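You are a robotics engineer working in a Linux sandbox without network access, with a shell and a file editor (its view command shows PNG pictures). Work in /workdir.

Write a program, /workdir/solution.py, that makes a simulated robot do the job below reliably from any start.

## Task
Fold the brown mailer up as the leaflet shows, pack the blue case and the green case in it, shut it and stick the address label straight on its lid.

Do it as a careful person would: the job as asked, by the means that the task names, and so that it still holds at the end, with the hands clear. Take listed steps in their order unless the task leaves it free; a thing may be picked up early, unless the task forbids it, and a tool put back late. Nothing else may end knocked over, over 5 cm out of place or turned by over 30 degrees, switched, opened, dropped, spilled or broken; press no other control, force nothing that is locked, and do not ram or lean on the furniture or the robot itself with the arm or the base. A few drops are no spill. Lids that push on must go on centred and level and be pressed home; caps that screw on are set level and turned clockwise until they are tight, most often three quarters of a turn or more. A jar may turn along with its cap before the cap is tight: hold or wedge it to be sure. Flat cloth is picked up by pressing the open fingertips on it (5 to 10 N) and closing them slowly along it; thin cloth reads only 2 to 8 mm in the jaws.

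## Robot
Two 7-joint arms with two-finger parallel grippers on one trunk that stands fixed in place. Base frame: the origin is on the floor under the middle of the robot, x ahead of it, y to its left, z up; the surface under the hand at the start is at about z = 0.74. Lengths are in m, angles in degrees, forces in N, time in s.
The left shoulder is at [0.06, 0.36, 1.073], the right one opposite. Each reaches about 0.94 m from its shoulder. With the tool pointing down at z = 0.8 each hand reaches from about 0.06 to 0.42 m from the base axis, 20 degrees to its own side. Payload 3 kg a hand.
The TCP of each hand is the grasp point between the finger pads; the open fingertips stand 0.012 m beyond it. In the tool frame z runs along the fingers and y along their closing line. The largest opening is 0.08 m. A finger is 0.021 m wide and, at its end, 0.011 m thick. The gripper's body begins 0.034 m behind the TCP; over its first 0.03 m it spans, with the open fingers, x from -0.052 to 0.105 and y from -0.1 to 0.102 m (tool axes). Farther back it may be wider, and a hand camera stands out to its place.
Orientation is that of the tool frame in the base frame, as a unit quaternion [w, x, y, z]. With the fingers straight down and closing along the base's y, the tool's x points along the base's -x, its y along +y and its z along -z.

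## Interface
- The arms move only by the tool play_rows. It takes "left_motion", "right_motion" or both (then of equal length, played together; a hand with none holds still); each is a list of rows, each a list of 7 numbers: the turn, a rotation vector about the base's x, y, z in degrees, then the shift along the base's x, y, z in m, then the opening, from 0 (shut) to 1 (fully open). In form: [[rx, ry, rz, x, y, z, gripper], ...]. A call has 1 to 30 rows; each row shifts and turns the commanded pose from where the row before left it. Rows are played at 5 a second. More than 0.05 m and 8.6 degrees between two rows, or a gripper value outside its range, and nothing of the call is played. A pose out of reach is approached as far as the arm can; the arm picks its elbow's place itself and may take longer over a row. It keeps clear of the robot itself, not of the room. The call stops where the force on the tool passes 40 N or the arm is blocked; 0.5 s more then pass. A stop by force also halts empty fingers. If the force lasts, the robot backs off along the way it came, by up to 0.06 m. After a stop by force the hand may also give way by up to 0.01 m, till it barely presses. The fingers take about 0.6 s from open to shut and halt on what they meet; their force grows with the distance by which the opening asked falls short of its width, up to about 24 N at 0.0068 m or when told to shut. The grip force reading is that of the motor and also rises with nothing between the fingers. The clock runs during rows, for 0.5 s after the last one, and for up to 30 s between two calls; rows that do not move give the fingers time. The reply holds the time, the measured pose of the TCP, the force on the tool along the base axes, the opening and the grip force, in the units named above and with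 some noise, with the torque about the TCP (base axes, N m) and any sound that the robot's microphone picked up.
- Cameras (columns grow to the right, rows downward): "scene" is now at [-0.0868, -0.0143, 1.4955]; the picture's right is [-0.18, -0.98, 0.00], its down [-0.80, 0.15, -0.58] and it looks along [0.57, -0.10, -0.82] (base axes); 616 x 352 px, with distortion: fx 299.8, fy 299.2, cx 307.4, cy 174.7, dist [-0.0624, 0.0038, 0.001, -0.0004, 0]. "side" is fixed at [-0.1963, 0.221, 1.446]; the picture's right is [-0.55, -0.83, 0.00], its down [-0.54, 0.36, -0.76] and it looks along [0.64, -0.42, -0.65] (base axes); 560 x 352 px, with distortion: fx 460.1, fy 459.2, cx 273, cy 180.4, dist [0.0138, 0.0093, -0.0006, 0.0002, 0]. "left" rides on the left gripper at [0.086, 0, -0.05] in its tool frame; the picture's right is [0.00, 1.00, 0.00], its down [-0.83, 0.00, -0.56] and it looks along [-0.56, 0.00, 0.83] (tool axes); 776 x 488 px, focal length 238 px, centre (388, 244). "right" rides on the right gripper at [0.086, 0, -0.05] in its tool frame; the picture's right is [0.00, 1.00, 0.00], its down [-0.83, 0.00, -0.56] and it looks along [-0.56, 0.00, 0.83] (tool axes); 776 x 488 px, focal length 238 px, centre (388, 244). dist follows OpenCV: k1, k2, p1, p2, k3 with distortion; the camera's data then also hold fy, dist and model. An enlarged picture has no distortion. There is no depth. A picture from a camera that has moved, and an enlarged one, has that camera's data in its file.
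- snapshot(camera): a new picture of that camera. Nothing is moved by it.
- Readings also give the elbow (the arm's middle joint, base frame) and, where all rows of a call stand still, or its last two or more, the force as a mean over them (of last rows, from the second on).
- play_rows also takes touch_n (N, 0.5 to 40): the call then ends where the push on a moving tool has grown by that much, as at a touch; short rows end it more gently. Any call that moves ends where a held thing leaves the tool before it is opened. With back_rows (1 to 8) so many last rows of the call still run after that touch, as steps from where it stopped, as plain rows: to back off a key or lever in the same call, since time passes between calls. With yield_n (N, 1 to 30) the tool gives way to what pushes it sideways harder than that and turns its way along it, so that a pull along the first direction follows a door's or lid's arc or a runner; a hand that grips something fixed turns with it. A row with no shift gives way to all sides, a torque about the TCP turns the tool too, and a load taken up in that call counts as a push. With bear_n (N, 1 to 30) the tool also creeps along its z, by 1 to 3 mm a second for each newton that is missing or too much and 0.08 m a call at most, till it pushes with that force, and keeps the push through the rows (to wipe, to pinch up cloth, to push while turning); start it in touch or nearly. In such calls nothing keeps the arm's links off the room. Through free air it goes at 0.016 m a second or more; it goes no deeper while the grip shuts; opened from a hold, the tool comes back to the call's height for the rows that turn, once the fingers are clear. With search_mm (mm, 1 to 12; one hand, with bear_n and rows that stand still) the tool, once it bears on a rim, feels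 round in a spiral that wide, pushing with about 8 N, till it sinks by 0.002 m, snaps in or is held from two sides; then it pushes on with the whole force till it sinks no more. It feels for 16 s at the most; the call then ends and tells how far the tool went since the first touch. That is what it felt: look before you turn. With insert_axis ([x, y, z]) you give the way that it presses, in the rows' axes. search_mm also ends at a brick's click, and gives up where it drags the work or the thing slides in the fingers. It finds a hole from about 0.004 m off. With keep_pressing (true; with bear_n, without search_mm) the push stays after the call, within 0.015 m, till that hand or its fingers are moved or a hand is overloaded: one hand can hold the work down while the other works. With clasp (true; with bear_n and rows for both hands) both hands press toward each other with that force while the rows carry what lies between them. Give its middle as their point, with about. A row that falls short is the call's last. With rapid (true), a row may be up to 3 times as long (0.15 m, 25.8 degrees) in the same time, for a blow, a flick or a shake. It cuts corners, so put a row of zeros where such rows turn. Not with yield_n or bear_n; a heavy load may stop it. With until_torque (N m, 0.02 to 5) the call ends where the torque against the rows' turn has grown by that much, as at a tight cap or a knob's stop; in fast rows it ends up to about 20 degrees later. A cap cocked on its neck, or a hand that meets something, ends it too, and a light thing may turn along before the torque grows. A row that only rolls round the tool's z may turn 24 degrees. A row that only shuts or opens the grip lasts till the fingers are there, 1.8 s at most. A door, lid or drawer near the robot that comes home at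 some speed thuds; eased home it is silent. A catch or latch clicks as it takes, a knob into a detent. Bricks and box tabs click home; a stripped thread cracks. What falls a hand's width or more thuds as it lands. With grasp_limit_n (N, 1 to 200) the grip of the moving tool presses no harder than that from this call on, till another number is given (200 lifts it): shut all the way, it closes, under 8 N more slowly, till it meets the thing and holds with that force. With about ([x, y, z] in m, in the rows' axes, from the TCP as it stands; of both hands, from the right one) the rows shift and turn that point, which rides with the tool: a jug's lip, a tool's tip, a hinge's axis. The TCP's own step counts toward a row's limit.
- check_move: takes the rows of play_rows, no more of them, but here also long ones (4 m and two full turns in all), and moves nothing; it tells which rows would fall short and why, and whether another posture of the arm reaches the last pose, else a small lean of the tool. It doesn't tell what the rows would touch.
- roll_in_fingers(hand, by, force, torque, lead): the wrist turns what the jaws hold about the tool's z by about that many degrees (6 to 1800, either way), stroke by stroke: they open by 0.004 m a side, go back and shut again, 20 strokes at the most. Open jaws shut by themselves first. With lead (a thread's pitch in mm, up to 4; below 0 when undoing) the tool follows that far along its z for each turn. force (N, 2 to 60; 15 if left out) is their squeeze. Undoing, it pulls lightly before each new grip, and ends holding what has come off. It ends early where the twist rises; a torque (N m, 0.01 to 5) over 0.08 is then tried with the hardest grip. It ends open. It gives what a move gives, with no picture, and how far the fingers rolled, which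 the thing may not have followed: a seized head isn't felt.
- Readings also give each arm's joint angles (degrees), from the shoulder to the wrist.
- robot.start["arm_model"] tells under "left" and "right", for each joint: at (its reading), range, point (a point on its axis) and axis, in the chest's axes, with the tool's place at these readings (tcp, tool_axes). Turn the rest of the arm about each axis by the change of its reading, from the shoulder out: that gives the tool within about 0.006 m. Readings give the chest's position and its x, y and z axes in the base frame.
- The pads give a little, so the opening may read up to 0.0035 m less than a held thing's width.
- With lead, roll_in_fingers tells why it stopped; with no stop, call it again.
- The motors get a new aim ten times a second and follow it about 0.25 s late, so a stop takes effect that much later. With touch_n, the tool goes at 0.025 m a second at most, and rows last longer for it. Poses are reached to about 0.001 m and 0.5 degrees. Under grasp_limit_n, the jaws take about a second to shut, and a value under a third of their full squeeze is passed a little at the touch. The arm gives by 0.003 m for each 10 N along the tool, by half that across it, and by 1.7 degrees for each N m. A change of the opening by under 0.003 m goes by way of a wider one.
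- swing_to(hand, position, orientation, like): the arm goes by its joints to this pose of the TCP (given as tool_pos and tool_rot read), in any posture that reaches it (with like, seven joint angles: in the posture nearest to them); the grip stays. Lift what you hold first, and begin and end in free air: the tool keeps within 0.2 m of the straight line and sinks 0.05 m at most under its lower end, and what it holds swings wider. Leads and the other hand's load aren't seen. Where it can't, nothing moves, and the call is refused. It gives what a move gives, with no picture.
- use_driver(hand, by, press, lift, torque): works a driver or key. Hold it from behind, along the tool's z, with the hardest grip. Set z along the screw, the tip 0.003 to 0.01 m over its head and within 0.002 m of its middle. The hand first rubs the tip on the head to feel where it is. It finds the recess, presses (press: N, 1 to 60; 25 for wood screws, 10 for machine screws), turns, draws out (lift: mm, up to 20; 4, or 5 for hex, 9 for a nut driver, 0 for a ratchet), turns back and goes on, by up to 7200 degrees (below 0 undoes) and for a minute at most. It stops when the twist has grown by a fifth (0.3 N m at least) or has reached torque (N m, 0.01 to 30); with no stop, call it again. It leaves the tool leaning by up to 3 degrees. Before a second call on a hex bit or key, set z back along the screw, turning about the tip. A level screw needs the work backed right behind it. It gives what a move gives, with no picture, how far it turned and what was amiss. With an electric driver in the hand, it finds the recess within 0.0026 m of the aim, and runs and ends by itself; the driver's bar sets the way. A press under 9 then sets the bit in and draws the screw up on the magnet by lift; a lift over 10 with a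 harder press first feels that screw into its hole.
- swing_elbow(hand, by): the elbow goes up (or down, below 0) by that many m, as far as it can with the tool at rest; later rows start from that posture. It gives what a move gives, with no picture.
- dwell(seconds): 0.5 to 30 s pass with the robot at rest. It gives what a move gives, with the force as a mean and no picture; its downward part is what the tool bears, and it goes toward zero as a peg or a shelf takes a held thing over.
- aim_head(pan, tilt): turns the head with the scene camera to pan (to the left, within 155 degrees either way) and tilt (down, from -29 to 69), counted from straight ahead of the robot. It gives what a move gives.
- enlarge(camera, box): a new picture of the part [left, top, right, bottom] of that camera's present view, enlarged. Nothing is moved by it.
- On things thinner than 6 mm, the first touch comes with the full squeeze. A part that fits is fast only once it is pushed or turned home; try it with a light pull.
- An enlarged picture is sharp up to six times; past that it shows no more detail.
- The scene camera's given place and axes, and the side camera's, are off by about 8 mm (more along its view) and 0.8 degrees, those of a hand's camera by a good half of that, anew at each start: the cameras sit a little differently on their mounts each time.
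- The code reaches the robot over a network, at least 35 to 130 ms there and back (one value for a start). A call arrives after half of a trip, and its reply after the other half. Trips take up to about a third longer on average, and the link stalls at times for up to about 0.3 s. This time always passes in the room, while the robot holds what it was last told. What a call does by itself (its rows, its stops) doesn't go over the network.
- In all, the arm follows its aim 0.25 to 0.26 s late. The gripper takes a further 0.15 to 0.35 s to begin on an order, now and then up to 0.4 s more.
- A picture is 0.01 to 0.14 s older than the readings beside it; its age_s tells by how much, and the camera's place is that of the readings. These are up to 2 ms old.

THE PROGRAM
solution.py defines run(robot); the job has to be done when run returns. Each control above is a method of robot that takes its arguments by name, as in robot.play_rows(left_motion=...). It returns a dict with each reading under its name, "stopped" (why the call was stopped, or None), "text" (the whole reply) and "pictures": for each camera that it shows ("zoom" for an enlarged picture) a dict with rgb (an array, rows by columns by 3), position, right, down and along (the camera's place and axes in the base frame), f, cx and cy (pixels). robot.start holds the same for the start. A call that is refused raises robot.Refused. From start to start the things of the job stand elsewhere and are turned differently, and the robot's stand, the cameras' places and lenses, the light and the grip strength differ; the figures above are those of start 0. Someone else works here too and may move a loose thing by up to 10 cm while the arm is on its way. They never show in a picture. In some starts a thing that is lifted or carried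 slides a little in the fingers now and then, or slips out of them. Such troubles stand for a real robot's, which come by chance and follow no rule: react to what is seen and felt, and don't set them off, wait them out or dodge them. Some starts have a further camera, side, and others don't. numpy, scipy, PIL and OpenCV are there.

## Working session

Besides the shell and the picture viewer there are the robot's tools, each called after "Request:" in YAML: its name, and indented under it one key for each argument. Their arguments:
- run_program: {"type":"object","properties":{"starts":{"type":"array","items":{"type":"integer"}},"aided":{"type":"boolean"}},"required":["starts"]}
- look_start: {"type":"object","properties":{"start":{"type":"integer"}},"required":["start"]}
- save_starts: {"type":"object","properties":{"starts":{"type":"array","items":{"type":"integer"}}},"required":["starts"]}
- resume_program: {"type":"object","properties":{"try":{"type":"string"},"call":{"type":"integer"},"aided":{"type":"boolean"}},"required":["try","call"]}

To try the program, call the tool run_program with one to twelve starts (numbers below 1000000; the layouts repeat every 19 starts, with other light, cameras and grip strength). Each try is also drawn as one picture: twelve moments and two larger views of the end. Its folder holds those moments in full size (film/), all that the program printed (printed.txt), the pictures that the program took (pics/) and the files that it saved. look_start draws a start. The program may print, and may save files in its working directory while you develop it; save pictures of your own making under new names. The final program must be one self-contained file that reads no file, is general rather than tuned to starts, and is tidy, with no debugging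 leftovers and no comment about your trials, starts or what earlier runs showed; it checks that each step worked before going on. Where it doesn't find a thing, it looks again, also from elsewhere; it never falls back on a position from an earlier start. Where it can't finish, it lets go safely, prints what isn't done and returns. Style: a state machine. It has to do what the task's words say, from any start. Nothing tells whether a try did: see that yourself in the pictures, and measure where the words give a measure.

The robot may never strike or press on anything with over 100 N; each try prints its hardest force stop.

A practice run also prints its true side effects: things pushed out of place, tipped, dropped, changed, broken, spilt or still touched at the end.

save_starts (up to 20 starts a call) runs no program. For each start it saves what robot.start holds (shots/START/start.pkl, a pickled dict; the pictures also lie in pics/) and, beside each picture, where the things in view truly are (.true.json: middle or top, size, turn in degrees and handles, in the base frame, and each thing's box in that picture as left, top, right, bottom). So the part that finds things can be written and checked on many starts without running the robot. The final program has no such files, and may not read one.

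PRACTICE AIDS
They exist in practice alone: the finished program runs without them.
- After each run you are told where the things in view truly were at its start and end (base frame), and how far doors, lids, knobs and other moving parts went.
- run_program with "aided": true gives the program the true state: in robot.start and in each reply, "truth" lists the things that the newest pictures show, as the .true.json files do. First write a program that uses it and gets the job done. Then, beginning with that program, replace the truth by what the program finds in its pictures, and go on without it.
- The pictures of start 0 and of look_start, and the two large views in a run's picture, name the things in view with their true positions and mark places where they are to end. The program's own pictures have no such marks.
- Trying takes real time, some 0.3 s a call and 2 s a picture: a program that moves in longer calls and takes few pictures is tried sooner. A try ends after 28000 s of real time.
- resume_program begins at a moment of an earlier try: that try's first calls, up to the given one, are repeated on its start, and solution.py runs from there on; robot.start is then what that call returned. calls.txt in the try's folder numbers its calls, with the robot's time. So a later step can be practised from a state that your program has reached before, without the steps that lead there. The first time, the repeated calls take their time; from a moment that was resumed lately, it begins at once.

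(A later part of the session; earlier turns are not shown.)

```bash
cd /workdir; ls; ls dev; wc -l dev/*.py
```

```text
dev
pics
runs
shots
solution.py
start0
c1.py
clear.py
consts.py
core.py
dbg.py
e32.py
fold.py
g.py
job.py
kin.py
lay.py
lib.py
m.py
mk.sh
mock.py
mont.py
old
ortho.py
p
pipe.py
pr.sh
shape.py
smoke.py
stub.py
t.py
t1.py
    12 dev/c1.py
    29 dev/clear.py
     2 dev/consts.py
   240 dev/core.py
   104 dev/dbg.py
    42 dev/e32.py
   490 dev/fold.py
     8 dev/g.py
   281 dev/job.py
   117 dev/kin.py
    15 dev/lay.py
    90 dev/lib.py
     7 dev/m.py
   179 dev/mock.py
    16 dev/mont.py
    20 dev/ortho.py
    72 dev/pipe.py
    39 dev/shape.py
    15 dev/smoke.py
    91 dev/stub.py
    45 dev/t.py
    19 dev/t1.py
  1933 total
```

```bash
cd /workdir/dev; cat core.py shape.py
```

```text
import re
from dataclasses import dataclass
from enum import Enum
from functools import partial

import cv2
import numpy as np
from scipy.optimize import least_squares
from scipy.spatial.transform import Rotation

MM = 1e-3
UP = np.array([0.0, 0.0, 1.0])
HANDS = ("left", "right")
TABLE = 0.74
FULL_OPENING = 80.0
TIP = 12.0      # mm from the TCP to the fingertips
GIVE = 0.3      # mm by which the arm gives for each newton along the tool
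FINGER = 11.0   # mm, thickness of a fingertip


class Trouble(Exception):
    """A step did not go as it should."""


# ---------------------------------------------------------------- geometry

def vec(*values):
    return np.array(values, float)


def unit(v):
    return np.asarray(v, float) / np.linalg.norm(v)


def cos(degrees):
    return np.cos(np.radians(degrees))


def sin(degrees):
    return np.sin(np.radians(degrees))


def wrap(degrees, period=360):
    return (degrees + period / 2) % period - period / 2


def turn(axis, degrees):
    return Rotation.from_rotvec(unit(axis) * degrees, degrees=True).as_matrix()


def turn_between(start, end):
    return Rotation.from_matrix(end @ start.T).as_rotvec(degrees=True)


@dataclass
class Pose:
    """A hand: its TCP (m), its axes and its opening (mm)."""
    p: np.ndarray
    R: np.ndarray
    width: float

    def shifted(self, by):
        return Pose(self.p + by, self.R, self.width)

    def raised(self, mm):
        return self.shifted(UP * mm * MM)

    def backed(self, mm):
        return self.shifted(-self.R[:, 2] * mm * MM)

    def opened(self, width):
        return Pose(self.p, self.R, width)

    def turned(self, axis, degrees, about):
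        R = turn(axis, degrees)
        return Pose(about + R @ (self.p - about), R @ self.R, self.width)


@dataclass
class Site:
    """Axes on the table, in mm. With side = -1, x is mirrored, so one path serves both ends of the mailer."""
    origin: np.ndarray
    yaw: float
    side: int = 1

    def facing(self, side):
        return Site(self.origin, self.yaw, side)

    def vector(self, v):
        return turn(UP, self.yaw) @ (np.asarray(v, float) * [self.side, 1, 1])

    def point(self, at):
        return self.origin + self.vector(at) * MM

    def components(self, v):
        return (turn(UP, self.yaw).T @ v) * [self.side, 1, 1]

    def local(self, p):
        return self.components(p - self.origin) / MM

    def grip(self, at, along, camera, width, toward=None, by=0.0):
        """The pose with the fingers along `along` and the fingertips' middle at `at`.

        With `toward`, it is the point `by` mm to that side on the closing line that lies at `at`.
        """
        z = unit(self.vector(along))
        y = unit(np.cross(z, self.vector(camera)))
        p = self.point(at) - z * TIP * MM
        if toward is not None:
            p = p - y * np.sign(y @ self.vector(toward)) * by * MM
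        return Pose(p, np.column_stack([np.cross(y, z), y, z]), width)


DOWN, FRONT, BACK, INWARD, OUTWARD = vec(0, 0, -1), vec(0, -1, 0), vec(0, 1, 0), vec(-1, 0, 0), vec(1, 0, 0)


def leaning(toward, degrees):
    """The fingers' direction for a hand that leans over to that side."""
    return DOWN * cos(degrees) - unit(toward) * sin(degrees)


# ---------------------------------------------------------------- motion

class Hands:
    """Plays paths of poses and keeps track of what each hand was last told."""

    def __init__(self, robot):
        self.robot = robot
        self.reply = robot.start if "left_tool_pos" in robot.start else robot.dwell(seconds=0.5)
        self.aim = {hand: self.measured(hand) for hand in HANDS}
        self.arms = {hand: Arm(hand, robot.start["arm_model"][hand], self.reply) for hand in HANDS}
        self.heard = ""

    def measured(self, hand):
        w, x, y, z = self.reply[hand + "_tool_rot"]
        return Pose(np.array(self.reply[hand + "_tool_pos"]), Rotation.from_quat([x, y, z, w]).as_matrix(),
                    self.width(hand))

    def width(self, hand):
        return float(np.clip(self.reply[hand + "_gripper_width"] / MM, 0, FULL_OPENING))

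    def force(self, hand):
        return np.array(self.reply[hand + "_force"])

    def torque(self, hand):
        return np.array(self.reply[hand + "_ft_torque"])

    def joints(self, hand):
        return np.radians(self.reply[hand + "_joint angles"])

    def take_over(self, hand):
        self.aim[hand] = self.measured(hand).opened(self.aim[hand].width)

    def steps(self, paths, step, swing):
        """Cuts the hands' paths into equally many steps of at most `step` mm and `swing` degrees."""
        poses = {hand: [self.aim[hand]] for hand in paths}
        for goals in zip(*paths.values()):
            legs = [(done, done[-1], goal, turn_between(done[-1].R, goal.R)) for done, goal in zip(poses.values(), goals)]
            size = max(max(np.linalg.norm(goal.p - last.p) / MM / step, np.linalg.norm(spin) / swing) for _, last, goal, spin in legs)
            count = max(1, int(np.ceil(size - 1e-6)))
            for done, last, goal, spin in legs:
                done += [Pose(last.p + (goal.p - last.p) * part, Rotation.from_rotvec(spin * part, degrees=True).as_matrix() @ last.R, goal.width)
                         for part in np.arange(1, count + 1) / count]
        return poses

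    def play(self, paths, step=45, swing=8, rest=0, patience=4, **options):
        """Plays the hands' paths together. Returns why they were stopped, or None.

        Card that shifts in the fingers stops a call as if it had been dropped; `patience` is how often to go on then.
        """
        poses = {hand: path + path[-1:] * rest for hand, path in self.steps(paths, step, swing).items()}
        for first in range(0, len(next(iter(poses.values()))) - 1, 30):
            parts = {hand: path[first:first + 31] for hand, path in poses.items()}
            rows = {hand + "_motion": [np.r_[turn_between(a.R, b.R), b.p - a.p, np.clip(b.width / FULL_OPENING, 0, 1)].tolist()
                                       for a, b in zip(part, part[1:])] for hand, part in parts.items()}
            self.reply = self.robot.play_rows(**rows, **options)
            self.heard += self.reply["text"]
            for hand, part in parts.items():
                self.aim[hand] = part[-1].shifted(self.aim[hand].p - part[0].p)
            stopped = self.reply["stopped"]
            if stopped or "out of reach" in self.reply["text"]:
                for hand in HANDS:
                    self.take_over(hand)
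                row = re.search(r"in row (\d+)", stopped or "")
                if row and "left the tool" in stopped and patience:
                    return self.play({hand: path[first + int(row[1]):] for hand, path in poses.items()}, patience=patience - 1, **options)
                return stopped or "out of reach"
            for hand in paths if "bear_n" in options else ():
                aim = self.aim[hand]
                axis = vec(*options.get("insert_axis", aim.R[:, 2]))
                crept = (self.measured(hand).p - aim.p - GIVE * MM * self.force(hand)) @ axis
                self.aim[hand] = aim.shifted(axis * crept)
        return None

    def move_both(self, paths, **options):
        """Plays paths that have to run to their end."""
        stopped = self.play(paths, **options)
        if stopped:
            raise Trouble(f"the {' and '.join(paths)} hand was stopped: {stopped}")

    def move(self, hand, *path, **options):
        self.move_both({hand: path}, **options)

    def swing(self, hand, pose, *later):
        """Goes to a pose by the joints, into a posture from which the hand can go straight on through the later poses."""
        arm, other = self.arms[hand], HANDS[hand == "left"]
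        outward, now = vec(0, 1 if hand == "left" else -1, 0), self.joints(hand)
        room = min(-3, arm.wall_gap(now) - 5), min(35, arm.gap(now, self.arms[other], self.joints(other)) - 5)

        def clear(way, gap=room[1]):
            return way is not None and all(arm.wall_gap(q) > room[0] and arm.gap(q, self.arms[other], self.joints(other)) > gap for q in way)

        for _, posture in arm.postures([pose, *later]):
            for aside in (0, 0.07, -0.07, 0.14, -0.14, 0.21):
                goal = pose.shifted(outward * aside)
                level = Pose(goal.p, self.aim[hand].R, self.aim[hand].width)
                last_leg = arm.follow(posture, [goal])
                if not clear(last_leg, 0):
                    continue
                if not clear(np.linspace(now, last_leg[-1], 12)):
                    first_leg = arm.follow(now, [level])
                    if not clear(first_leg, 0) or not clear(np.linspace(first_leg[-1], last_leg[-1], 12)):
                        continue
                    self.move(hand, level)
                    now = self.joints(hand)
                if self.swing_to(hand, goal, last_leg[-1]):
                    return self.move(hand, pose) if aside else None
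        raise Trouble(f"the {hand} hand finds no way to its place")

    def swing_to(self, hand, pose, angles):
        x, y, z, w = Rotation.from_matrix(pose.R).as_quat()
        try:
            self.reply = self.robot.swing_to(hand=hand, position=pose.p.tolist(), orientation=[w, x, y, z], like=np.degrees(angles).tolist())
        except self.robot.Refused:
            return False
        self.aim[hand] = pose.opened(self.aim[hand].width)
        if self.reply["stopped"]:
            self.take_over(hand)
            raise Trouble(f"the {hand} hand was stopped: {self.reply['stopped']}")
        return True


# ---------------------------------------------------------------- the mailer (mm; x along the base, y toward the lid)

CARD = 3.0
HINGE_Z = CARD / 2
WALL_Y = 45.6        # front and back creases
WALL = 58.0          # height of the walls
RIM_Z = WALL + CARD
EAR_X = 80.0
SIDE_X = 83.2        # creases of the outer side walls
FLAP_X = 204.5       # ends of the side flaps
LID = 87.6
WING_X = 72.0
TUCK_Y = WALL_Y + WALL + LID
TUCK = 50.8
MIDDLE = (0, 30, 0)  # the flat blank needs least room when it turns about this point

LABEL_X = 19.0       # the label's place on the lid
LABEL_THIRD = 22.0   # the label bends at its thirds
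FEEDER_Z = 75.0


@dataclass
class Flap:
    """A flap of the flat blank: a point of its crease, where it points and its length."""
    name: str
    crease: np.ndarray
    outward: np.ndarray
    length: float

    def at(self, out, up):
        return self.crease + self.outward * out + UP * up


FRONT_WALL = Flap("front wall", vec(60, -WALL_Y, 0), FRONT, WALL)
TUCK_FLAP = Flap("tuck flap", vec(8, TUCK_Y, 0), BACK, TUCK)
SIDE_FLAP = Flap("side flap", vec(FLAP_X - 60, 0, 0), OUTWARD, 63)
CASES = ("blue", "green")
```

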